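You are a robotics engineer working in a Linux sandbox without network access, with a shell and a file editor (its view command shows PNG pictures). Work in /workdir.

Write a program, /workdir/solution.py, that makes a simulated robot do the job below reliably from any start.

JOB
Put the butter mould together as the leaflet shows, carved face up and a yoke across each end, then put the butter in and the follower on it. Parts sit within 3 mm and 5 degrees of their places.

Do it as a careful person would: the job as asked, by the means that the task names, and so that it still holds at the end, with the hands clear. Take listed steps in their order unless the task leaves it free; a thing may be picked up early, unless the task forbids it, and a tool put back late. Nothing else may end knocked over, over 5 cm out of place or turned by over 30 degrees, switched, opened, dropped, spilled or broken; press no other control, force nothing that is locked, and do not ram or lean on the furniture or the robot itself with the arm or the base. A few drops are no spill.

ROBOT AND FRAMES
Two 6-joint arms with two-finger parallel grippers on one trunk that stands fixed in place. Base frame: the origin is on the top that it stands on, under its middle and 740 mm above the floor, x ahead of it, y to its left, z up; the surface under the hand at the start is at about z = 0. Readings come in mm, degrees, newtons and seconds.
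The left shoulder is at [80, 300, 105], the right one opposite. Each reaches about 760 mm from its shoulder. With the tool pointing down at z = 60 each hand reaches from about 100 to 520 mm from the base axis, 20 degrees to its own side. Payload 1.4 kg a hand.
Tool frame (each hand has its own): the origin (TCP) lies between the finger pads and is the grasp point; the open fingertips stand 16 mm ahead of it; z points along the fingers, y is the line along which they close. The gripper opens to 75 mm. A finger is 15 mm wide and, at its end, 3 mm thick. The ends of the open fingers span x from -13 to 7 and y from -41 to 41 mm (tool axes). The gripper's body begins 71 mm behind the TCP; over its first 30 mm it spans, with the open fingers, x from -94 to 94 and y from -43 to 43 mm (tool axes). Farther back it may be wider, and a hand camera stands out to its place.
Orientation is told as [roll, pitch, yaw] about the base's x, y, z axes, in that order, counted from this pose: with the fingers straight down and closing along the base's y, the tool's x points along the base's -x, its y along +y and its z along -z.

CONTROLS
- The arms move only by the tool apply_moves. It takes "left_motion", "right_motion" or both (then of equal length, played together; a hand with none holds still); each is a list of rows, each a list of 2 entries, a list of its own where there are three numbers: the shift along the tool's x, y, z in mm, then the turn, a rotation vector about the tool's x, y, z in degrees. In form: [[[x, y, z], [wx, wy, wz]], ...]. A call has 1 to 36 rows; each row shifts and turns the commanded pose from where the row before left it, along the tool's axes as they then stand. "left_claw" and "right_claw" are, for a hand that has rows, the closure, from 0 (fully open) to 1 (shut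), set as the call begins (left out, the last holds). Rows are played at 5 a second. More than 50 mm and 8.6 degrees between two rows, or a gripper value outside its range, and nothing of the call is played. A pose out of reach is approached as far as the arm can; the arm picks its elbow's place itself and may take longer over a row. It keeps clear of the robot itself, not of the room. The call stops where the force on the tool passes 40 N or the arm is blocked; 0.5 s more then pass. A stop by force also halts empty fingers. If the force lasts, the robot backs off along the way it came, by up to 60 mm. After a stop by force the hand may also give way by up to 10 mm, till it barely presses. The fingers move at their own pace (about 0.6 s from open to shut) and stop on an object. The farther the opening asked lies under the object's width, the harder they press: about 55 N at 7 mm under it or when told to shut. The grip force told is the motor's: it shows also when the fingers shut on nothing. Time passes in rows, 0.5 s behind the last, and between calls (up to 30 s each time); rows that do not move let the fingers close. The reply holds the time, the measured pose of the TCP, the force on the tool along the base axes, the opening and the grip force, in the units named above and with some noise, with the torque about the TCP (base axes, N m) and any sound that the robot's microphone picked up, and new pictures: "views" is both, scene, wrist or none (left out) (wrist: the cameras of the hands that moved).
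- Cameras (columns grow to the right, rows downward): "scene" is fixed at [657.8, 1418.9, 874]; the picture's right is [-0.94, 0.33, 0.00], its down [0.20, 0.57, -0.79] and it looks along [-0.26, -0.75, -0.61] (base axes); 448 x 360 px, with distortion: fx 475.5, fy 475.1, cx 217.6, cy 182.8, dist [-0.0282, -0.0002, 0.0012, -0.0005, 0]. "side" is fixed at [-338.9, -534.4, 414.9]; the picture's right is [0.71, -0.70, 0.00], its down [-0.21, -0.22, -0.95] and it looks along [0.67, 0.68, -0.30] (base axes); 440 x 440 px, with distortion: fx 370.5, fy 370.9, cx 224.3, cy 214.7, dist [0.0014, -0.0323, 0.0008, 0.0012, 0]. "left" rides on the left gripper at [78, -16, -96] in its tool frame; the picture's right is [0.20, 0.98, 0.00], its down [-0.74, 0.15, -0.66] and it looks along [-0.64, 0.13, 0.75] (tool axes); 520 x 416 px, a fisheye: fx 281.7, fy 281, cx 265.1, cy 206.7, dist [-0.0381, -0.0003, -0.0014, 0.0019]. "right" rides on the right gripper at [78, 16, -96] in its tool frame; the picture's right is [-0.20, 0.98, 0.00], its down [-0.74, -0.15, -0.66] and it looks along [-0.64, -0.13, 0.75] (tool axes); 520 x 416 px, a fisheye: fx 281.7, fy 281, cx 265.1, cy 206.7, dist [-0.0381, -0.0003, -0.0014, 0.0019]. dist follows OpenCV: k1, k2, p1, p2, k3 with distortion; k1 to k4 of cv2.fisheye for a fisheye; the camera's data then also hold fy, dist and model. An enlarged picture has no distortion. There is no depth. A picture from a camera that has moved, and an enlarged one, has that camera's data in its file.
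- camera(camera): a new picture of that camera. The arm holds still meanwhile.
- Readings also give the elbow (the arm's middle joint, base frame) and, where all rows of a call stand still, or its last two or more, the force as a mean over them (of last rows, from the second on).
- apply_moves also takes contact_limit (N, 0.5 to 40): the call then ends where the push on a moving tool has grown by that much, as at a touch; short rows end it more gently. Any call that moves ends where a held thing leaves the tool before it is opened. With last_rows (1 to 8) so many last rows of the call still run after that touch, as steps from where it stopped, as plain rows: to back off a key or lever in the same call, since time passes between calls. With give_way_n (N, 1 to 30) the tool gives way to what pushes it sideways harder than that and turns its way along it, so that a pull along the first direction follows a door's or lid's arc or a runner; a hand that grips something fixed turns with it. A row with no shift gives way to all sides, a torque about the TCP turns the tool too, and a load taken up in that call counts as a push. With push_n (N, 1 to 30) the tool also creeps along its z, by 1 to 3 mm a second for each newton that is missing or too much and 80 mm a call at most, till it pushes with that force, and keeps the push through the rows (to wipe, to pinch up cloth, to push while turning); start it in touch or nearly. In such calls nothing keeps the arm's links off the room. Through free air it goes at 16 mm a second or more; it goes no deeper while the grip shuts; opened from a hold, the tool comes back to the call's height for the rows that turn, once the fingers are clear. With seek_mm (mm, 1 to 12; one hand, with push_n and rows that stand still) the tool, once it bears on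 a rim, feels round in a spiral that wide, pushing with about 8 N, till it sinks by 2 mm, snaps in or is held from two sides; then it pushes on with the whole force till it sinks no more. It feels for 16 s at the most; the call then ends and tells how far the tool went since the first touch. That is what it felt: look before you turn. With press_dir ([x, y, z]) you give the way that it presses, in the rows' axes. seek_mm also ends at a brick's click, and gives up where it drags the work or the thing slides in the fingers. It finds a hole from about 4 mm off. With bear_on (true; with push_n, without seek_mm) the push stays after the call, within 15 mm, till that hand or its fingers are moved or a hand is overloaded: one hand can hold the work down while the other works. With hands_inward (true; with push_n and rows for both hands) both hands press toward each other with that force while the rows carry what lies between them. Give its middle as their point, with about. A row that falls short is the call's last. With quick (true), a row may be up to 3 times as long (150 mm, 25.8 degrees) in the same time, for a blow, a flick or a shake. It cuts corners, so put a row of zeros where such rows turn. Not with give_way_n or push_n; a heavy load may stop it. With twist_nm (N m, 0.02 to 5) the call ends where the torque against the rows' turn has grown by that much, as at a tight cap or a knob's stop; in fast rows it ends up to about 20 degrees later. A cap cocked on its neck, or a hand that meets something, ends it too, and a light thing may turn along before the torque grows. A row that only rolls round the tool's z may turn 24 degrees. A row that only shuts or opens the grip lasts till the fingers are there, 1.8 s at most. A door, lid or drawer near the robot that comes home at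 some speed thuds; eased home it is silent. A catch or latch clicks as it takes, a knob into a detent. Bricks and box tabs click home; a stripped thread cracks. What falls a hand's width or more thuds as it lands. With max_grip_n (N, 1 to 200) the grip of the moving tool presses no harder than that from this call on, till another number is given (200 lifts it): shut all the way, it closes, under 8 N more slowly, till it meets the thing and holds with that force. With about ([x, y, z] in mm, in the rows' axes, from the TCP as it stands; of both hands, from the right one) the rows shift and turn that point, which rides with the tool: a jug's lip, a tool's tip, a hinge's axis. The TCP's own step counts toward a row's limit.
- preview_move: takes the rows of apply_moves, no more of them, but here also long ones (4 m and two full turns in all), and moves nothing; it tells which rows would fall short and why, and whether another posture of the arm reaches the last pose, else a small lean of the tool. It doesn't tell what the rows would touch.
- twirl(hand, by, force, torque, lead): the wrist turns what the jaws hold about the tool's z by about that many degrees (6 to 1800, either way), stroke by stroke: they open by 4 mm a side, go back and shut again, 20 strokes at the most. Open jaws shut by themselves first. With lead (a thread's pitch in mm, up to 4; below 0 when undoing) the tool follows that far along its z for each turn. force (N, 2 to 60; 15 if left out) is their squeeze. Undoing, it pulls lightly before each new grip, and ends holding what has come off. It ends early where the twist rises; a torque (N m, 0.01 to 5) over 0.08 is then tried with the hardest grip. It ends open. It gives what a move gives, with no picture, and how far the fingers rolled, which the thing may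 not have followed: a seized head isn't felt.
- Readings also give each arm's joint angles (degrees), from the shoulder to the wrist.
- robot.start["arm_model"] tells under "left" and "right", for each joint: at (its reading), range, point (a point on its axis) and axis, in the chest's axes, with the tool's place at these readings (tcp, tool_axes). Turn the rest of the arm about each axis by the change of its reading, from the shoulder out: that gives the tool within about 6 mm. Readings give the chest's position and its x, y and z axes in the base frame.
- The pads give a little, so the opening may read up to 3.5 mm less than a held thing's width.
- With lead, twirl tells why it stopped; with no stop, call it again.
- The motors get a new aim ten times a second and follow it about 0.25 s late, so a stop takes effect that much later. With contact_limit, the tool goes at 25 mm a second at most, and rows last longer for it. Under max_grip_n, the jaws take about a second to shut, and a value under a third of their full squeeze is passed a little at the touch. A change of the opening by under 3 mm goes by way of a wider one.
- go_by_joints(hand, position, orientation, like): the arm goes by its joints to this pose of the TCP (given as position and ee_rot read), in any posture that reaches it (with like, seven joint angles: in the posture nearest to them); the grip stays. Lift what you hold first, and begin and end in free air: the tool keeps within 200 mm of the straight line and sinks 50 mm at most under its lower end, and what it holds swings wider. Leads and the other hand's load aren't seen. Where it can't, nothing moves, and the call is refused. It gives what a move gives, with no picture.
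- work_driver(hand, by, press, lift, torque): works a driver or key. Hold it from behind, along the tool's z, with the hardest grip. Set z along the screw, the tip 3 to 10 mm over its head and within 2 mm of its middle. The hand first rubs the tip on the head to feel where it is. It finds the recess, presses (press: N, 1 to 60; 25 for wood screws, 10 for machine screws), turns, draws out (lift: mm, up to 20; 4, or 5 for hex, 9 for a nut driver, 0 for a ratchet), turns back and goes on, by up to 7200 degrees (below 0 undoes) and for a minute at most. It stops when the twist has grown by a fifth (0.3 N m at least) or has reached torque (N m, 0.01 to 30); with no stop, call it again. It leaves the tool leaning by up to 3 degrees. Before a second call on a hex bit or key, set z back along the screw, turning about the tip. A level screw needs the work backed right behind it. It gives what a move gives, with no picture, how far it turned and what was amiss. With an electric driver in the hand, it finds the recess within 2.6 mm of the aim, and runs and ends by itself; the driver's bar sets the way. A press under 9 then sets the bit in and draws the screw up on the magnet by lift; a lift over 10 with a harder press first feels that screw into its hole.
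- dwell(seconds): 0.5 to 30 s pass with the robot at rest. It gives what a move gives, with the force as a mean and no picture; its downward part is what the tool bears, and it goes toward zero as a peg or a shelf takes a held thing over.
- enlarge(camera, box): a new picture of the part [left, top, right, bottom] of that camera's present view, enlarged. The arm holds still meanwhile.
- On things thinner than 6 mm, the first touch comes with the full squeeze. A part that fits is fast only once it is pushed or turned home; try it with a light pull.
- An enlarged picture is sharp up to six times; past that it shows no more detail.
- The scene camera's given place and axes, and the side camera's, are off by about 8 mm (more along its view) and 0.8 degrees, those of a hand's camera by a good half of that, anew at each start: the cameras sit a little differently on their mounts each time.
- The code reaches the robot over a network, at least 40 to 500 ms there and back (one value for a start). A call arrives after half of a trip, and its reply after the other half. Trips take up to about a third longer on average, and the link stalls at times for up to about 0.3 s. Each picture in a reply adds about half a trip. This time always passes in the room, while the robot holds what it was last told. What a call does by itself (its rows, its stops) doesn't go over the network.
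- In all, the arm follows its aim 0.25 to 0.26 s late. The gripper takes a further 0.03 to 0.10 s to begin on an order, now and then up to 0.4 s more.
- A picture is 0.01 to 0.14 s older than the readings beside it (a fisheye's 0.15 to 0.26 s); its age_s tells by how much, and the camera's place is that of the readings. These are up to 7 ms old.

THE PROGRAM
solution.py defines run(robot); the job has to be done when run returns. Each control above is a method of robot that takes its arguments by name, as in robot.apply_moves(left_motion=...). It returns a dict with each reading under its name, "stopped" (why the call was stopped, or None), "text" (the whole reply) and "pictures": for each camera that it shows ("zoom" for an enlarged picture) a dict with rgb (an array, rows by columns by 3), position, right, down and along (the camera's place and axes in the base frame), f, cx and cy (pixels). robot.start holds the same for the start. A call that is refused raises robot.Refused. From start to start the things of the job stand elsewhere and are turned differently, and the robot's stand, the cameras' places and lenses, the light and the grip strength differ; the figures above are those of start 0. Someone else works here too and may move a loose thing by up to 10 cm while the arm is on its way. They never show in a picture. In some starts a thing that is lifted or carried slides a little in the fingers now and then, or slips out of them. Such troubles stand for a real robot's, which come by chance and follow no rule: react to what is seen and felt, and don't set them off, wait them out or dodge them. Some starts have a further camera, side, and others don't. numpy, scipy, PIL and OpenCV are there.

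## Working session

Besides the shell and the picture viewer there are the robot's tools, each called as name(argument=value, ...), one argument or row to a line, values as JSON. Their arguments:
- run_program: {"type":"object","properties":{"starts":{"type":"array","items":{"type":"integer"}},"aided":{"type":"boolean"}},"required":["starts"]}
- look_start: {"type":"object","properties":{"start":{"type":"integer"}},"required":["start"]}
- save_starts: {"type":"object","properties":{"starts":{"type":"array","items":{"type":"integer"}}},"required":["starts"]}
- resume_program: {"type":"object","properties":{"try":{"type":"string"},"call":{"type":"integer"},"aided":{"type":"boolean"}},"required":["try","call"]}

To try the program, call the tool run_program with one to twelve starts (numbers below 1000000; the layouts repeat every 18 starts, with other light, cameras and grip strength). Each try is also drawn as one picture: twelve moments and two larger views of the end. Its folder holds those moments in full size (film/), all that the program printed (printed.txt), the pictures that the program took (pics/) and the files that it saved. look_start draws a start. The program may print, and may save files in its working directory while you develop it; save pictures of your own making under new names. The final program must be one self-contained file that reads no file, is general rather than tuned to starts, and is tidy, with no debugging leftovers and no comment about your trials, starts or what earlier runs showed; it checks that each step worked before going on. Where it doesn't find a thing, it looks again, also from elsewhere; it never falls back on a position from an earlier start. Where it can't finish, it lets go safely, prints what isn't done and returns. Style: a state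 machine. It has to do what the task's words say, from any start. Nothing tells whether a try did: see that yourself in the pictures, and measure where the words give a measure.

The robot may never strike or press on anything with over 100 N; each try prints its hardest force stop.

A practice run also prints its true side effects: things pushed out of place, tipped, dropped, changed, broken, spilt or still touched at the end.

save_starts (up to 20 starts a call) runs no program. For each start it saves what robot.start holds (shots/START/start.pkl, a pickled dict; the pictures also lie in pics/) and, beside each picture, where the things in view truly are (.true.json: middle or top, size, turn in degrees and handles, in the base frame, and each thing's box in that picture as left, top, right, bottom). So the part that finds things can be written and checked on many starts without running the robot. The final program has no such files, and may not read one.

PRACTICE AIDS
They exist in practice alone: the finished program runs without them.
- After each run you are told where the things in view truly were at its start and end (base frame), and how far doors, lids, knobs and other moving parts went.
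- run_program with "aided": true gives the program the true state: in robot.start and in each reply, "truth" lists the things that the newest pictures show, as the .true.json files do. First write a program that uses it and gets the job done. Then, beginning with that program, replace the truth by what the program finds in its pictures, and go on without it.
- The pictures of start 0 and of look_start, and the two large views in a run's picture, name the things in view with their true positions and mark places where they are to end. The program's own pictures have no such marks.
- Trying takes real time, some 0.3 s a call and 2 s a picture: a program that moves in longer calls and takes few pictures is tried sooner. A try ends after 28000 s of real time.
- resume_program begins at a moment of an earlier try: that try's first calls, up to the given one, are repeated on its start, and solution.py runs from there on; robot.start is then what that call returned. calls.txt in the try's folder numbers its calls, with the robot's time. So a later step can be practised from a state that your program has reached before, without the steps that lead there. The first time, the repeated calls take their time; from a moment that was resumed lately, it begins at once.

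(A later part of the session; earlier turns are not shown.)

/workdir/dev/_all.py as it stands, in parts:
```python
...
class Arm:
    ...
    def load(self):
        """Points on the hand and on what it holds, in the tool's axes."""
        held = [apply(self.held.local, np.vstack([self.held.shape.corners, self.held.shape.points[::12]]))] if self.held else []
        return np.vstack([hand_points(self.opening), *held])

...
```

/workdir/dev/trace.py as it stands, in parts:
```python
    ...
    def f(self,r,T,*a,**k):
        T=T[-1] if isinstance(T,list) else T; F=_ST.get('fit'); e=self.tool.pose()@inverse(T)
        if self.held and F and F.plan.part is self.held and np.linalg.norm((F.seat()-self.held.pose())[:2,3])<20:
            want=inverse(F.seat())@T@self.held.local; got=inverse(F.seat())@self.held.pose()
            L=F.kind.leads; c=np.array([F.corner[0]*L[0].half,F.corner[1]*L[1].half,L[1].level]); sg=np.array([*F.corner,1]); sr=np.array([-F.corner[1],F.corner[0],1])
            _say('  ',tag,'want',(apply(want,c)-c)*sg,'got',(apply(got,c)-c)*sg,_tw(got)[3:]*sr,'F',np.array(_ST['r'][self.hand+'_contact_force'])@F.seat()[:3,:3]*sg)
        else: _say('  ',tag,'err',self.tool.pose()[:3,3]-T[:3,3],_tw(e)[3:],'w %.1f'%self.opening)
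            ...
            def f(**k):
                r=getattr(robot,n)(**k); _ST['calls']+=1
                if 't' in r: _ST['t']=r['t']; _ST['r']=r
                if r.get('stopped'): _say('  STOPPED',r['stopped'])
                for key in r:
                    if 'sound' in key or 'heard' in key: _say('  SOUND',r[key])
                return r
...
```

run_program(
  starts=[106,107,108,109,110,111,112,113],
)

```text
start 106: the program ran to its end; ended at 540 s after 134 calls; force stops 0; side effects: none; picture: runs/011_start106/film.png
truly, at the start (base frame, mm): mould base middle [315.0, 50.0, 11.0], turned -90.0 degrees; carved print block middle [149.0, 86.0, 10.0], turned -124.0 degrees; side board middle [412.0, 297.0, 42.0], turned -87.0 degrees; end board middle [206.0, -110.0, 44.0], turned -82.0 degrees; dark yoke middle [438.0, -2.0, 16.0], turned -12.0 degrees; side board middle [348.0, 293.0, 42.0], turned 93.0 degrees; end board middle [197.0, -50.0, 44.0], turned -82.0 degrees; dark yoke middle [461.0, 169.0, 16.0], turned 98.0 degrees; block of cold butter middle [396.0, -290.0, 25.0], turned 136.0 degrees; follower with a knob middle [221.0, 459.0, 21.0], turned 35.0 degrees; side board holder middle [380.0, 295.0, 11.0], turned -87.0 degrees; marble slab middle [439.0, -249.0, 5.0], turned -116.0 degrees; end board holder middle [202.0, -80.0, 11.0], turned -82.0 degrees; leaflet middle [673.0, 59.0, 133.0], turned -99.0 degrees; chives jar middle [733.0, -485.0, 55.0], turned -102.0 degrees
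truly, at the end (base frame, mm): mould base middle [315.0, 50.0, 11.0], turned -90.0 degrees; carved print block middle [329.0, -1.0, 32.0], turned -100.0 degrees; side board middle [412.0, 297.0, 42.0], turned -87.0 degrees; end board middle [206.0, -110.0, 44.0], turned -82.0 degrees; dark yoke middle [438.0, -2.0, 16.0], turned -12.0 degrees; side board middle [348.0, 293.0, 42.0], turned 93.0 degrees; end board middle [197.0, -50.0, 44.0], turned -82.0 degrees; dark yoke middle [461.0, 169.0, 16.0], turned 98.0 degrees; block of cold butter middle [396.0, -290.0, 25.0], turned 136.0 degrees; follower with a knob middle [221.0, 459.0, 21.0], turned 35.0 degrees; side board holder middle [380.0, 295.0, 11.0], turned -87.0 degrees
carry: the left arm was stopped: stopped in row 11 (left hand): the held thing left the tool; the commanded pose is now the measured one
choose: the print block has not been found
choose: the print block has not been found
choose: the print block has not been found
Not in place: side board, side board, end board, end board, print block, follower, butter, yoke, yoke
real 622 s cpu 86 s calls 135 pics 106

start 107: the program ran to its end; ended at 589 s after 285 calls; force stops 0; side effects: none; picture: runs/011_start107/film.png
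truly, at the start (base frame, mm): mould base middle [324.0, 180.0, 11.0], turned -161.0 degrees; carved print block middle [165.0, 417.0, 10.0], turned 153.0 degrees; side board middle [400.0, 423.0, 42.0], turned -92.0 degrees; end board middle [263.0, -43.0, 44.0], turned -64.0 degrees; dark yoke middle [463.0, -134.0, 16.0], turned -8.0 degrees; side board middle [336.0, 425.0, 42.0], turned 88.0 degrees; end board middle [237.0, 11.0, 44.0], turned -64.0 degrees; dark yoke middle [389.0, 40.0, 16.0], turned 111.0 degrees; block of cold butter middle [147.0, -103.0, 18.0], turned -75.0 degrees; follower with a knob middle [220.0, 556.0, 21.0], turned 99.0 degrees; marble slab middle [315.0, -195.0, 5.0], turned -90.0 degrees; side board holder middle [368.0, 424.0, 11.0], turned -92.0 degrees; end board holder middle [250.0, -16.0, 11.0], turned -64.0 degrees; chives jar middle [733.0, -385.0, 55.0], turned -102.0 degrees; dairy salt jar middle [745.0, -485.0, 55.0], turned -82.0 degrees; leaflet middle [647.0, 78.0, 133.0], turned -79.0 degrees
truly, at the end (base frame, mm): mould base middle [335.0, 183.0, 11.0], turned -161.0 degrees; carved print block middle [335.0, 183.0, 25.0], turned 19.0 degrees; side board middle [345.0, 154.0, 45.0], turned -161.0 degrees; end board middle [387.0, 201.0, 58.0], turned -161.0 degrees; dark yoke middle [265.0, 159.0, 72.0], turned 19.0 degrees; side board middle [325.0, 212.0, 45.0], turned 19.0 degrees; end board middle [283.0, 165.0, 58.0], turned -161.0 degrees; dark yoke middle [405.0, 207.0, 72.0], turned 19.0 degrees; block of cold butter middle [333.0, 183.0, 52.0], turned 19.0 degrees; follower with a knob middle [334.0, 183.0, 91.0], turned 19.0 degrees; side board holder middle [369.0, 424.0, 11.0], turned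 -92.0 degrees; marble slab middle [315.0, -195.0, 5.0], turned -90.0 degrees
insert: the side board did not go in
insert: the side board did not go in
insert: the side board did not go in
insert: the side board did not go in
insert: the side board did not go in
insert: the side board did not go in
insert: the side board did not go in
insert: the side board did not go in
insert: the yoke did not go in
The mould is together, with the butter and the follower in it.
real 872 s cpu 51 s calls 286 pics 75

start 108: the program ran to its end; ended at 592 s after 278 calls; force stops 0; side effects: none; picture: runs/011_start108/film.png
truly, at the start (base frame, mm): mould base middle [360.0, 342.0, 11.0], turned 41.0 degrees; carved print block middle [60.0, 544.0, 10.0], turned -54.0 degrees; side board middle [429.0, 602.0, 42.0], turned -77.0 degrees; end board middle [195.0, 97.0, 44.0], turned -78.0 degrees; dark yoke middle [472.0, 84.0, 16.0], turned 28.0 degrees; side board middle [367.0, 588.0, 42.0], turned 103.0 degrees; end board middle [182.0, 156.0, 44.0], turned -78.0 degrees; dark yoke middle [371.0, 162.0, 16.0], turned 62.0 degrees; block of cold butter middle [154.0, -6.0, 18.0], turned -11.0 degrees; follower with a knob middle [350.0, 807.0, 21.0], turned 77.0 degrees; leaflet middle [670.0, 227.0, 133.0], turned -84.0 degrees; end board holder middle [189.0, 126.0, 11.0], turned -78.0 degrees; side board holder middle [398.0, 595.0, 11.0], turned -77.0 degrees; marble slab middle [315.0, 5.0, 5.0], turned -90.0 degrees; dairy salt jar middle [745.0, -285.0, 55.0], turned -82.0 degrees; chives jar middle [733.0, -185.0, 55.0], turned -102.0 degrees
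truly, at the end (base frame, mm): mould base middle [371.0, 341.0, 11.0], turned 41.0 degrees; carved print block middle [370.0, 341.0, 25.0], turned -139.0 degrees; side board middle [391.0, 318.0, 45.0], turned -139.0 degrees; end board middle [330.0, 305.0, 58.0], turned -139.0 degrees; dark yoke middle [426.0, 390.0, 72.0], turned 41.0 degrees; side board middle [350.0, 365.0, 45.0], turned 41.0 degrees; end board middle [413.0, 378.0, 58.0], turned 41.0 degrees; dark yoke middle [316.0, 292.0, 72.0], turned 41.0 degrees; block of cold butter middle [370.0, 340.0, 52.0], turned 41.0 degrees; follower with a knob middle [372.0, 342.0, 91.0], turned 41.0 degrees; side board holder middle [398.0, 595.0, 11.0], turned -77.0 degrees
insert: the side board did not go in
insert: the end board did not go in
insert: the end board did not go in
insert: the end board did not go in
insert: the end board did not go in
insert: the end board is not in the hand as it should be
insert: the follower did not go in
The mould is together, with the butter and the follower in it.
real 835 s cpu 50 s calls 279 pics 76

start 109: the program ran to its end; ended at 613 s after 155 calls; force stops 0; side effects: none; picture: runs/011_start109/film.png
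truly, at the start (base frame, mm): mould base middle [401.0, 169.0, 11.0], turned -40.0 degrees; carved print block middle [250.0, 466.0, 10.0], turned 16.0 degrees; side board middle [486.0, 426.0, 42.0], turned -68.0 degrees; end board middle [291.0, -55.0, 44.0], turned -130.0 degrees; dark yoke middle [422.0, -204.0, 16.0], turned -157.0 degrees; side board middle [427.0, 402.0, 42.0], turned 112.0 degrees; end board middle [329.0, -9.0, 44.0], turned -130.0 degrees; dark yoke middle [445.0, -62.0, 16.0], turned 105.0 degrees; block of cold butter middle [143.0, -172.0, 18.0], turned 20.0 degrees; follower with a knob middle [187.0, 242.0, 21.0], turned 6.0 degrees; side board holder middle [456.0, 414.0, 11.0], turned -68.0 degrees; marble slab middle [315.0, -195.0, 5.0], turned -90.0 degrees; end board holder middle [310.0, -32.0, 11.0], turned -130.0 degrees; leaflet middle [688.0, 138.0, 133.0], turned -86.0 degrees; chives jar middle [733.0, -385.0, 55.0], turned -102.0 degrees; dairy salt jar middle [745.0, -485.0, 55.0], turned -82.0 degrees
truly, at the end (base frame, mm): 
carry: the left arm was stopped: stopped in row 7 (left hand): the held thing left the tool; the commanded pose is now the measured one
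choose: the print block has not been found
carry: the print block is not in the hand as it should be
carry: the print block is not in the hand as it should be
carry: the print block is not in the hand as it should be
carry: the print block is not in the hand as it should be
carry: the print block is not in the hand as it should be
carry: the print block is not in the hand as it should be
carry: the print block is not in the hand as it should be
carry: the print block is not in the hand as it should be
Not in place: side board, side board, end board, end board, print block, follower, butter, yoke, yoke
real 736 s cpu 106 s calls 156 pics 118

start 110: the program ran to its end; ended at 689 s after 305 calls; force stops 0; side effects: none; picture: runs/011_start110/film.png
truly, at the start (base frame, mm): mould base middle [318.0, 41.0, 11.0], turned 107.0 degrees; carved print block middle [178.0, 243.0, 10.0], turned -14.0 degrees; side board middle [439.0, 311.0, 42.0], turned -65.0 degrees; end board middle [232.0, -195.0, 44.0], turned -102.0 degrees; dark yoke middle [354.0, -155.0, 16.0], turned 6.0 degrees; side board middle [381.0, 284.0, 42.0], turned 115.0 degrees; end board middle [244.0, -136.0, 44.0], turned -102.0 degrees; dark yoke middle [451.0, 133.0, 16.0], turned 178.0 degrees; block of cold butter middle [452.0, -158.0, 18.0], turned 10.0 degrees; follower with a knob middle [396.0, 496.0, 21.0], turned 11.0 degrees; side board holder middle [410.0, 297.0, 11.0], turned -65.0 degrees; marble slab middle [315.0, -295.0, 5.0], turned -90.0 degrees; end board holder middle [238.0, -166.0, 11.0], turned -102.0 degrees; leaflet middle [658.0, 10.0, 133.0], turned -87.0 degrees; chives jar middle [733.0, -485.0, 55.0], turned -102.0 degrees
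truly, at the end (base frame, mm): mould base middle [317.0, 43.0, 11.0], turned 107.0 degrees; carved print block middle [317.0, 43.0, 25.0], turned -73.0 degrees; side board middle [346.0, 51.0, 45.0], turned -73.0 degrees; end board middle [332.0, -11.0, 58.0], turned -73.0 degrees; dark yoke middle [339.0, -29.0, 72.0], turned -73.0 degrees; side board middle [287.0, 33.0, 45.0], turned 107.0 degrees; end board middle [300.0, 95.0, 58.0], turned -73.0 degrees; dark yoke middle [296.0, 113.0, 72.0], turned 107.0 degrees; block of cold butter middle [316.0, 42.0, 52.0], turned 107.0 degrees; follower with a knob middle [317.0, 41.0, 91.0], turned -73.0 degrees; marble slab middle [315.0, -295.0, 5.0], turned -90.0 degrees; side board holder middle [410.0, 297.0, 11.0], turned -65.0 degrees
insert: the side board did not go in
insert: the side board did not go in
insert: the end board did not go in
insert: the yoke did not go in
insert: the yoke did not go in
insert: the yoke did not go in
insert: the yoke did not go in
insert: the yoke did not go in
insert: the yoke did not go in
carry: the left arm was stopped: stopped in row 7 (left hand): the held thing left the tool; the commanded pose is now the measured one
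The mould is together, with the butter and the follower in it.
real 923 s cpu 50 s calls 306 pics 79

start 111: the program ran to its end; ended at 470 s after 184 calls; force stops 0; side effects: none; picture: runs/011_start111/film.png
truly, at the start (base frame, mm): mould base middle [181.0, 517.0, 11.0], turned 71.0 degrees; carved print block middle [418.0, 327.0, 10.0], turned -31.0 degrees; side board middle [412.0, 567.0, 42.0], turned -70.0 degrees; end board middle [378.0, 181.0, 44.0], turned -72.0 degrees; dark yoke middle [180.0, 221.0, 16.0], turned 165.0 degrees; side board middle [352.0, 545.0, 42.0], turned 110.0 degrees; end board middle [359.0, 238.0, 44.0], turned -72.0 degrees; dark yoke middle [403.0, 400.0, 16.0], turned 93.0 degrees; block of cold butter middle [393.0, -49.0, 23.0], turned 91.0 degrees; follower with a knob middle [450.0, 753.0, 21.0], turned -42.0 degrees; side board holder middle [382.0, 556.0, 11.0], turned -70.0 degrees; marble slab middle [414.0, 34.0, 5.0], turned -86.0 degrees; dairy salt jar middle [745.0, -285.0, 55.0], turned -82.0 degrees; chives jar middle [733.0, -185.0, 55.0], turned -102.0 degrees; end board holder middle [369.0, 209.0, 11.0], turned -72.0 degrees
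truly, at the end (base frame, mm): mould base middle [181.0, 517.0, 11.0], turned 71.0 degrees; carved print block middle [181.0, 516.0, 25.0], turned 71.0 degrees; side board middle [152.0, 526.0, 45.0], turned 71.0 degrees; end board middle [164.0, 464.0, 58.0], turned -109.0 degrees; dark yoke middle [205.0, 586.0, 72.0], turned -109.0 degrees; side board middle [211.0, 506.0, 45.0], turned -109.0 degrees; end board middle [199.0, 568.0, 58.0], turned -109.0 degrees; dark yoke middle [157.0, 446.0, 72.0], turned 71.0 degrees; block of cold butter middle [182.0, 516.0, 52.0], turned -108.0 degrees; follower with a knob middle [183.0, 517.0, 91.0], turned -109.0 degrees; side board holder middle [382.0, 556.0, 11.0], turned -70.0 degrees
carry: the left arm was stopped: stopped in row 11 (left hand): the held thing left the tool; the commanded pose is now the measured one
The mould is together, with the butter and the follower in it.
real 653 s cpu 31 s calls 185 pics 55

start 112: the program ran to its end; ended at 484 s after 231 calls; force stops 0; side effects: none; picture: runs/011_start112/film.png
truly, at the start (base frame, mm): mould base middle [250.0, 319.0, 11.0], turned 119.0 degrees; carved print block middle [279.0, 751.0, 10.0], turned -35.0 degrees; side board middle [439.0, 551.0, 42.0], turned -104.0 degrees; end board middle [281.0, 40.0, 44.0], turned -75.0 degrees; dark yoke middle [379.0, 23.0, 16.0], turned 45.0 degrees; side board middle [377.0, 567.0, 42.0], turned 76.0 degrees; end board middle [266.0, 98.0, 44.0], turned -75.0 degrees; dark yoke middle [453.0, 212.0, 16.0], turned -82.0 degrees; block of cold butter middle [198.0, -92.0, 28.0], turned -124.0 degrees; follower with a knob middle [30.0, 452.0, 21.0], turned -137.0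 degrees; leaflet middle [630.0, 263.0, 133.0], turned -87.0 degrees; end board holder middle [273.0, 69.0, 11.0], turned -75.0 degrees; side board holder middle [408.0, 559.0, 11.0], turned -104.0 degrees; chives jar middle [683.0, -235.0, 55.0], turned -102.0 degrees; dairy salt jar middle [695.0, -335.0, 55.0], turned -82.0 degrees; marble slab middle [179.0, -52.0, 5.0], turned -94.0 degrees
truly, at the end (base frame, mm): mould base middle [244.0, 316.0, 11.0], turned 119.0 degrees; carved print block middle [244.0, 317.0, 25.0], turned -61.0 degrees; side board middle [217.0, 301.0, 45.0], turned 119.0 degrees; end board middle [270.0, 268.0, 58.0], turned -61.0 degrees; dark yoke middle [209.0, 381.0, 72.0], turned 119.0 degrees; side board middle [271.0, 331.0, 45.0], turned -61.0 degrees; end board middle [217.0, 364.0, 58.0], turned -61.0 degrees; dark yoke middle [280.0, 252.0, 72.0], turned -61.0 degrees; block of cold butter middle [242.0, 317.0, 52.0], turned -61.0 degrees; follower with a knob middle [244.0, 317.0, 91.0], turned 118.0 degrees; side board holder middle [409.0, 559.0, 11.0], turned -104.0 degrees
The mould is together, with the butter and the follower in it.
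real 698 s cpu 40 s calls 232 pics 61

start 113: the program ran to its end; ended at 483 s after 247 calls; force stops 0; side effects: none; picture: runs/011_start113/film.png
truly, at the start (base frame, mm): mould base middle [339.0, -177.0, 11.0], turned -92.0 degrees; carved print block middle [221.0, 171.0, 10.0], turned 37.0 degrees; side board middle [406.0, 107.0, 42.0], turned -85.0 degrees; end board middle [163.0, -275.0, 44.0], turned -123.0 degrees; dark yoke middle [521.0, -405.0, 16.0], turned -50.0 degrees; side board middle [343.0, 101.0, 42.0], turned 95.0 degrees; end board middle [195.0, -225.0, 44.0], turned -123.0 degrees; dark yoke middle [470.0, -105.0, 16.0], turned -24.0 degrees; block of cold butter middle [146.0, -493.0, 28.0], turned 105.0 degrees; follower with a knob middle [158.0, -28.0, 21.0], turned 145.0 degrees; side board holder middle [375.0, 104.0, 11.0], turned -85.0 degrees; end board holder middle [179.0, -250.0, 11.0], turned -123.0 degrees; marble slab middle [196.0, -524.0, 5.0], turned -116.0 degrees; leaflet middle [672.0, -37.0, 133.0], turned -96.0 degrees
truly, at the end (base frame, mm): mould base middle [340.0, -165.0, 11.0], turned -93.0 degrees; carved print block middle [340.0, -165.0, 25.0], turned 87.0 degrees; side board middle [371.0, -167.0, 45.0], turned -93.0 degrees; end board middle [338.0, -221.0, 58.0], turned -93.0 degrees; dark yoke middle [336.0, -239.0, 72.0], turned -93.0 degrees; side board middle [308.0, -164.0, 45.0], turned 87.0 degrees; end board middle [342.0, -111.0, 58.0], turned -93.0 degrees; dark yoke middle [343.0, -92.0, 72.0], turned -93.0 degrees; block of cold butter middle [341.0, -168.0, 52.0], turned -93.0 degrees; follower with a knob middle [339.0, -164.0, 91.0], turned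 87.0 degrees; marble slab middle [196.0, -524.0, 5.0], turned -116.0 degrees; end board holder middle [180.0, -248.0, 11.0], turned -123.0 degrees
insert: the end board did not go in
insert: the end board did not go in
The mould is together, with the butter and the follower in it.
real 697 s cpu 50 s calls 248 pics 65
```

```bash
cd /workdir; for s in 106 109 111 110; do echo "--- $s"; grep -B7 -A7 STOPPED runs/011_start$s/trace.txt | cut -c1-170 | grep -v "== "; done; python3 - <<'EOF'
import pickle,re
for s in (106,109,111,110):
    log=pickle.load(open(f'/workdir/runs/011_start{s}/log.pkl','rb'))
    for c,(n,k,r) in enumerate(log):
        if r.get('stopped'):
            print(s,c,'rows',len(k['left_motion']),'from',log[c-1][2]['left_position'],'t',log[c-1][2]['t'],'to',r['left_position'],r['t'],'w',r['left_grip_width'],r['left_grip_force'],[ (a,r[a]) for a in r if 'left' not in a and 'right' not in a and a not in('text','pictures','stopped','t') and 'chest' not in a])
EOF
```

```text
--- 106
[12 40s]    glide err [-0.9  1.1 -0.9] [0.3 0.2 0.1] w 74.5
[13 41s]    grip (0, 200) w 47.5 N 58.6
[14 42s]    glide err [ 1.  -1.2  0. ] [-0.3 -0.1 -0.2] w 47.5
[15 46s]   STOPPED stopped in row 11 (left hand): the held thing left the tool; the commanded pose is now the measured one
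[15 46s]   SOUND thud
[15 46s] !! Setback the left arm was stopped: stopped in row 11 (left hand): the held thing left the tool; the commanded pose is now the measured one
--- 109
[8 41s]    glide err [-0.9 -1.1 -0.2] [-0.2  0.4 -0.3] w 75.2
[9 42s]    grip (0, 200) w 47.6 N 58.8
[10 44s]    glide err [ 1.2  0.8 -0.5] [ 0.3 -0.3  0.1] w 47.6
[11 46s]   STOPPED stopped in row 7 (left hand): the held thing left the tool; the commanded pose is now the measured one
[11 46s] !! Setback the left arm was stopped: stopped in row 7 (left hand): the held thing left the tool; the commanded pose is now the measured one
[12 49s]   found print block [247.7 562.3  -0. ] 38 tilt 0
[12 49s] plan print block left x 0 lean 0 seat 0 cost 0.7 [247.7 562.3  -0. ]
--- 111
[142 366s]    glide err [-1.   0.4  1.9] [0.2 0.2 0.1] w 75.0
[143 369s]    grip (0, 14) w 46.9 N 11.1
[144 371s]    glide err [-0.3  1.   0.7] [ 0.  -0.1  0. ] w 46.9
[145 374s]   STOPPED stopped in row 11 (left hand): the held thing left the tool; the commanded pose is now the measured one
[145 374s]   SOUND thud
[145 374s] !! Setback the left arm was stopped: stopped in row 11 (left hand): the held thing left the tool; the commanded pose is now the measured one
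[146 378s]   found butter [447.9  -3.8  -1.6] -76 tilt 3
--- 110
[282 634s]    glide err [-1.   0.1 -1.4] [-0.2  0.5 -0.1] w 54.0
[283 636s]    grip (0, 200) w 28.4 N 52.2
[284 638s]    glide err [ 2.   0.3 -0.3] [ 0.1 -0.1  0. ] w 28.4
[285 640s]   STOPPED stopped in row 7 (left hand): the held thing left the tool; the commanded pose is now the measured one
[285 640s] !! Setback the left arm was stopped: stopped in row 7 (left hand): the held thing left the tool; the commanded pose is now the measured one
[286 644s]   found follower [410.9 516.8   0. ] -156 tilt 0
[286 644s] plan follower left x 0 lean 7 seat 0 cost 0.4 [410.9 516.8   0. ]
106 15 rows 11 from [152.5, 93.0, 46.9] t 42.5 to [309.1, 63.8, 139.8] 46.1 w 0.0 45.6 [('heard', 'thud')]
109 11 rows 17 from [247.7, 471.2, 48.9] t 43.6 to [301.6, 438.2, 142.0] 45.6 w 0.0 45.4 []
111 145 rows 29 from [395.6, -51.5, 68.8] t 371.1 to [462.5, 160.1, 184.4] 374.2 w 31.5 0.0 [('heard', 'thud')]
110 285 rows 20 from [396.9, 504.4, 66.2] t 637.6 to [425.2, 440.1, 155.8] 639.8 w 0.0 40.3 []
```

View /workdir/runs/011_start109/film.png

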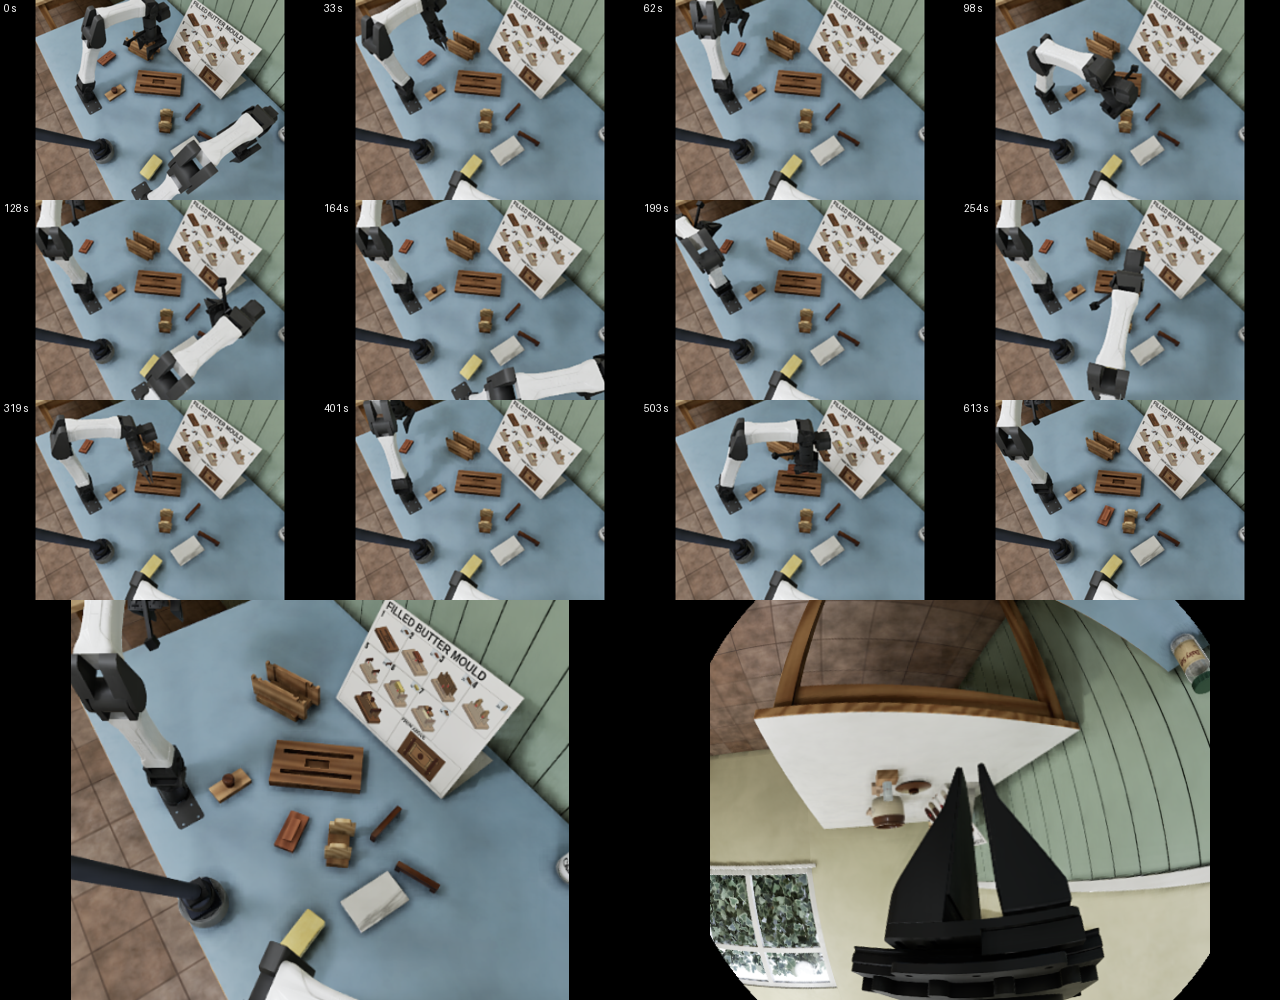

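```bash
cd /workdir; cat > dev/ins.py <<'EOF'
"""ins.py kind runs...: one line for each insertion attempt: the corner's place after each step"""
import sys,re,glob
kind=sys.argv[1]
for pat in sys.argv[2:]:
  for d in sorted(glob.glob(f'/workdir/runs/{pat}')):
    T=open(d+'/trace.txt').read()
    for m in re.finditer(r'\[(\d+) \d+s\] == INSERT '+kind+r'[^\n]*\n(.*?)(?===)',T,re.S):
        b=m[2]; f=lambda s:','.join('%.1f'%float(x) for x in s.split())
        st=re.findall(r'got \[(.*?)\] \[(.*?)\] F \[(.*?)\]',b); pl=re.findall(r'plan '+kind+r'[a-z ]* (l|r)\w+ x (\S+) lean (\S+)',T[:m.start()])[-1]
        print(d[-3:],m[1],' '.join(pl),'FAIL' if '!!' in b else 'ok  ',' | '.join(f(g)+' F'+','.join('%.0f'%float(x) for x in F.split()) for g,r,F in st[1:6]+st[6:][-1:]),'yaw',st[-1][1].split()[2] if st else '')
EOF
python3 dev/ins.py side '011*'; python3 dev/ins.py print '011*'
```

```text
107 28 l 0 0 ok   -2.7,-3.6,7.1 F-2,1,6 | 2.0,-4.0,8.4 F2,-1,3 | 1.7,-3.6,8.2 F-1,2,10 | 2.1,0.2,7.8 F0,-3,0 | 1.4,1.3,3.8 F-1,0,-1 | 1.7,0.4,-0.8 F1,0,8 yaw 0.1
107 46 l 0 0 FAIL 1.0,-3.1,8.2 F-2,1,4 | 1.8,-3.4,7.6 F1,1,2 | 1.7,-3.4,7.5 F2,2,6 | 1.4,-2.7,8.0 F-3,-2,3 | 0.6,-2.3,8.7 F-0,2,7 | 0.5,-2.0,8.4 F2,0,16 yaw -0.3
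107 56 l 0 0 FAIL -0.2,-1.9,7.2 F-2,1,4 | 0.4,-3.2,6.7 F2,2,3 | -0.0,-2.6,7.1 F2,2,4 | -0.1,-0.3,7.1 F-2,-1,2 | 0.4,-0.5,7.9 F-0,2,12 | 0.2,-0.1,7.4 F1,1,17 yaw -0.2
107 66 l 0 0 FAIL -0.8,-2.7,6.8 F-2,1,4 | 1.0,-3.0,6.9 F-0,2,2 | 0.3,-2.6,6.9 F1,1,3 | 0.3,-1.7,7.1 F-3,-1,3 | 0.3,-0.7,7.8 F1,2,10 | -0.4,0.0,7.5 F1,1,18 yaw -0.3
107 76 l 0 0 FAIL -1.8,-2.8,7.2 F-3,1,5 | 0.9,-3.5,6.6 F2,2,2 | -0.1,-3.4,7.3 F1,1,2 | 0.0,0.1,7.3 F-1,-2,3 | 0.4,-0.4,7.8 F3,2,8 | -0.2,0.2,7.4 F1,2,17 yaw -0.2
107 86 l 0 0 FAIL -1.3,-2.3,7.0 F-2,0,2 | 1.2,-2.6,7.2 F-0,1,2 | 1.4,-2.7,7.2 F-1,0,3 | 0.5,-1.7,7.4 F-4,-1,1 | -0.1,-0.9,8.0 F-0,1,9 | -0.8,-0.4,7.5 F2,2,15 yaw -0.3
107 106 l 0 14 FAIL -1.6,-2.0,7.5 F-1,0,3 | 0.4,-2.7,7.6 F-1,2,2 | 0.7,-3.0,7.2 F2,2,4 | 0.5,0.1,7.0 F-1,-2,-1 | 0.0,-0.1,8.0 F-1,0,11 | 0.2,0.0,7.4 F1,2,17 yaw -0.6
107 116 l 0 14 FAIL -1.8,-2.6,6.6 F-1,1,4 | 0.9,-3.9,7.2 F1,2,0 | 1.3,-3.8,6.8 F0,2,6 | 0.6,0.3,7.1 F-2,-1,-0 | -0.9,-0.5,7.7 F3,3,8 | -0.9,-0.2,7.0 F3,3,17 yaw -0.6
107 126 l 0 14 FAIL -2.1,-2.8,5.8 F-3,0,4 | -0.8,-2.7,6.1 F2,2,1 | -1.2,-2.8,6.5 F4,3,4 | -0.8,0.8,6.8 F0,-1,3 | -2.1,-0.1,7.1 F2,0,8 | -1.9,0.0,6.6 F0,1,20 yaw -0.3
107 136 l 0 14 ok   -2.3,-2.5,6.1 F-0,2,6 | 0.7,-4.0,6.5 F1,2,2 | 0.0,-3.5,6.8 F3,2,2 | 0.4,0.0,7.4 F-2,-2,1 | -0.3,0.7,5.0 F-0,1,0 | 0.4,1.3,-2.6 F2,1,7 yaw -0.1
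108 39 l 0 21 ok   -0.7,-4.3,6.5 F-2,2,5 | 0.5,-4.0,6.8 F2,-1,-0 | -0.7,-3.1,7.6 F2,1,6 | 1.4,-0.1,7.7 F-0,-3,-2 | 0.4,0.9,3.7 F-1,1,-0 | -0.6,0.1,-1.7 F4,-0,8 yaw 0.1
108 57 l 0 35 FAIL 0.2,-0.5,6.3 F1,2,6 | 0.8,-0.7,6.8 F1,2,-0 | 0.7,-0.8,7.1 F1,2,-0 | 0.2,-0.3,8.1 F-1,-1,-0 | -0.9,-2.1,8.7 F4,2,6 | -1.4,-1.5,8.0 F5,1,14 yaw -0.3
108 67 l 0 35 ok   -2.4,-3.3,6.7 F0,2,5 | -0.5,-6.9,8.4 F1,1,-1 | -1.0,-6.5,8.4 F-0,-0,1 | -0.4,-0.9,7.3 F1,-1,0 | -0.5,-0.6,4.7 F2,2,-1 | -3.6,-0.2,-2.1 F3,0,6 yaw 0.4
110 42 l 0 0 FAIL -0.5,-4.1,6.8 F-2,1,8 | 0.6,-5.3,7.1 F3,-0,4 | 0.8,-5.5,7.4 F3,-0,4 | 1.9,-0.6,8.5 F2,-2,3 | 0.3,-1.1,8.2 F-2,0,15 | 1.0,-0.7,8.3 F1,-0,17 yaw -0.3
110 52 l 0 0 ok   -1.5,-4.9,7.1 F-4,2,9 | 1.5,-5.3,7.4 F3,0,4 | 1.6,-5.3,8.5 F3,-1,3 | 3.0,-0.4,8.3 F0,-2,2 | 0.8,0.1,1.8 F-2,1,-0 | 1.4,-0.8,-0.9 F2,0,6 yaw -0.1
110 70 l 0 0 FAIL -0.1,-2.7,7.3 F-1,1,4 | 0.1,-2.9,6.8 F2,2,3 | 0.7,-2.9,7.7 F4,2,3 | 0.1,0.7,7.8 F-0,-1,1 | 0.9,-0.7,8.6 F-2,-0,11 | 1.1,-0.9,8.3 F2,2,11 yaw 0.2
110 80 l 0 0 ok   -1.2,-1.2,7.4 F-0,-0,0 | 0.5,-1.0,6.6 F2,1,2 | 0.7,-2.1,7.4 F2,1,1 | -0.3,-0.4,8.2 F-1,-2,0 | -0.1,0.2,5.5 F1,1,-1 | 1.3,-0.0,-1.4 F-5,0,9 yaw -0.
111 27 l 0 7 ok   -1.0,-4.9,7.7 F-2,0,5 | 1.3,-4.1,8.6 F-0,0,2 | 0.8,-4.0,7.7 F-2,-0,6 | 1.1,-0.6,7.5 F-0,0,4 | -0.5,0.3,6.6 F1,0,0 | 0.6,1.2,-0.7 F1,0,4 yaw -0.2
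111 45 l 0 7 ok   -1.7,-1.8,6.6 F0,1,1 | -0.3,-1.5,5.9 F1,-0,4 | -0.3,-2.2,6.5 F2,0,0 | -0.4,0.4,7.0 F2,-2,-1 | 0.5,0.6,3.2 F2,-0,-0 | 0.6,0.3,-1.2 F-2,1,6 yaw -0.
112 39 l 0 7 ok   -1.5,-1.2,7.1 F-1,0,2 | 1.1,-0.5,5.3 F-1,2,9 | 0.3,-0.9,5.7 F2,2,5 | 0.7,1.0,5.9 F-0,-2,2 | 0.5,1.2,5.5 F1,1,-1 | 0.8,2.3,-1.7 F1,0,9 yaw 0.1
112 57 l 0 14 ok   -3.3,-3.2,7.4 F-1,2,6 | -0.5,-3.1,6.2 F3,1,10 | -0.3,-3.1,6.8 F3,1,15 | 0.7,-1.4,7.3 F0,-2,1 | -0.4,0.9,4.8 F-0,0,-0 | -0.7,0.6,-0.4 F4,1,6 yaw -0.4
113 45 r 0 21 ok   -3.0,-4.2,5.5 F-2,1,5 | 0.1,-2.7,5.4 F0,-1,0 | -0.6,-3.6,5.7 F1,2,4 | 1.3,-3.0,6.3 F-1,-3,0 | -0.7,-2.9,7.0 F0,-1,14 | 0.3,-1.7,-2.4 F3,-2,7 yaw 0.1
113 64 r 0 35 ok   -2.2,0.2,5.5 F-0,1,4 | -0.3,-0.3,5.9 F-0,2,-2 | -0.8,-0.3,5.7 F2,4,3 | -1.2,-0.3,6.3 F-0,-1,-0 | -1.7,1.2,4.9 F0,-0,-1 | -0.9,2.7,-3.2 F2,2,8 yaw 0.1
107 10 l 0 0 ok   -0.7,-2.4,3.2 F-2,1,6 | 1.0,-2.9,3.5 F0,1,1 | 0.6,-2.7,3.7 F1,1,1 | 0.2,-0.3,3.2 F-2,-2,0 | -0.4,0.4,1.9 F0,1,-0 | 0.6,0.1,-1.0 F-3,1,10 yaw -0.3
108 21 l 0 7 ok   -1.7,-2.3,3.3 F-0,-0,2 | 1.7,-2.3,3.5 F0,1,1 | 1.9,-3.1,3.5 F0,2,2 | 1.3,1.0,2.5 F-2,-0,-1 | 0.7,-0.0,0.5 F1,0,-0 | 0.1,0.5,-0.4 F-0,2,8 yaw -0.
110 24 l 20 0 ok   -0.7,-2.0,2.1 F-1,1,1 | 1.4,-1.8,2.4 F2,1,0 | 1.1,-2.1,2.9 F2,1,0 | 1.1,1.3,2.4 F-4,-1,1 | 0.1,0.5,1.6 F0,-1,1 | 1.2,0.6,-1.9 F-1,-0,5 yaw 0.1
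111 9 l 0 0 ok   -0.7,-2.6,2.4 F-1,-0,5 | 0.4,-1.9,2.9 F1,1,1 | 0.8,-3.0,3.1 F-0,1,1 | 0.3,1.5,3.3 F-1,-1,1 | -0.2,0.5,1.1 F1,-0,-0 | -0.3,-0.2,-1.5 F2,1,8 yaw -0.2
112 21 l 0 14 ok   -1.9,-1.5,2.6 F-2,0,6 | 1.4,-1.7,4.2 F-1,1,6 | 1.6,-2.1,3.8 F-5,0,14 | 1.0,-1.6,5.0 F-4,-2,10 | 0.6,0.3,3.4 F-2,-2,5 | 2.3,1.2,1.6 F-7,-1,20 yaw -0.4
113 27 r 0 0 ok   -2.4,-1.1,2.2 F-1,0,6 | 1.2,-0.6,2.0 F1,2,0 | 0.6,-1.0,2.2 F1,2,-1 | 0.2,0.6,2.0 F-1,-2,0 | 0.4,0.1,-0.1 F1,1,-0 | 0.1,0.6,-1.4 F-1,0,6 yaw 0.2
```

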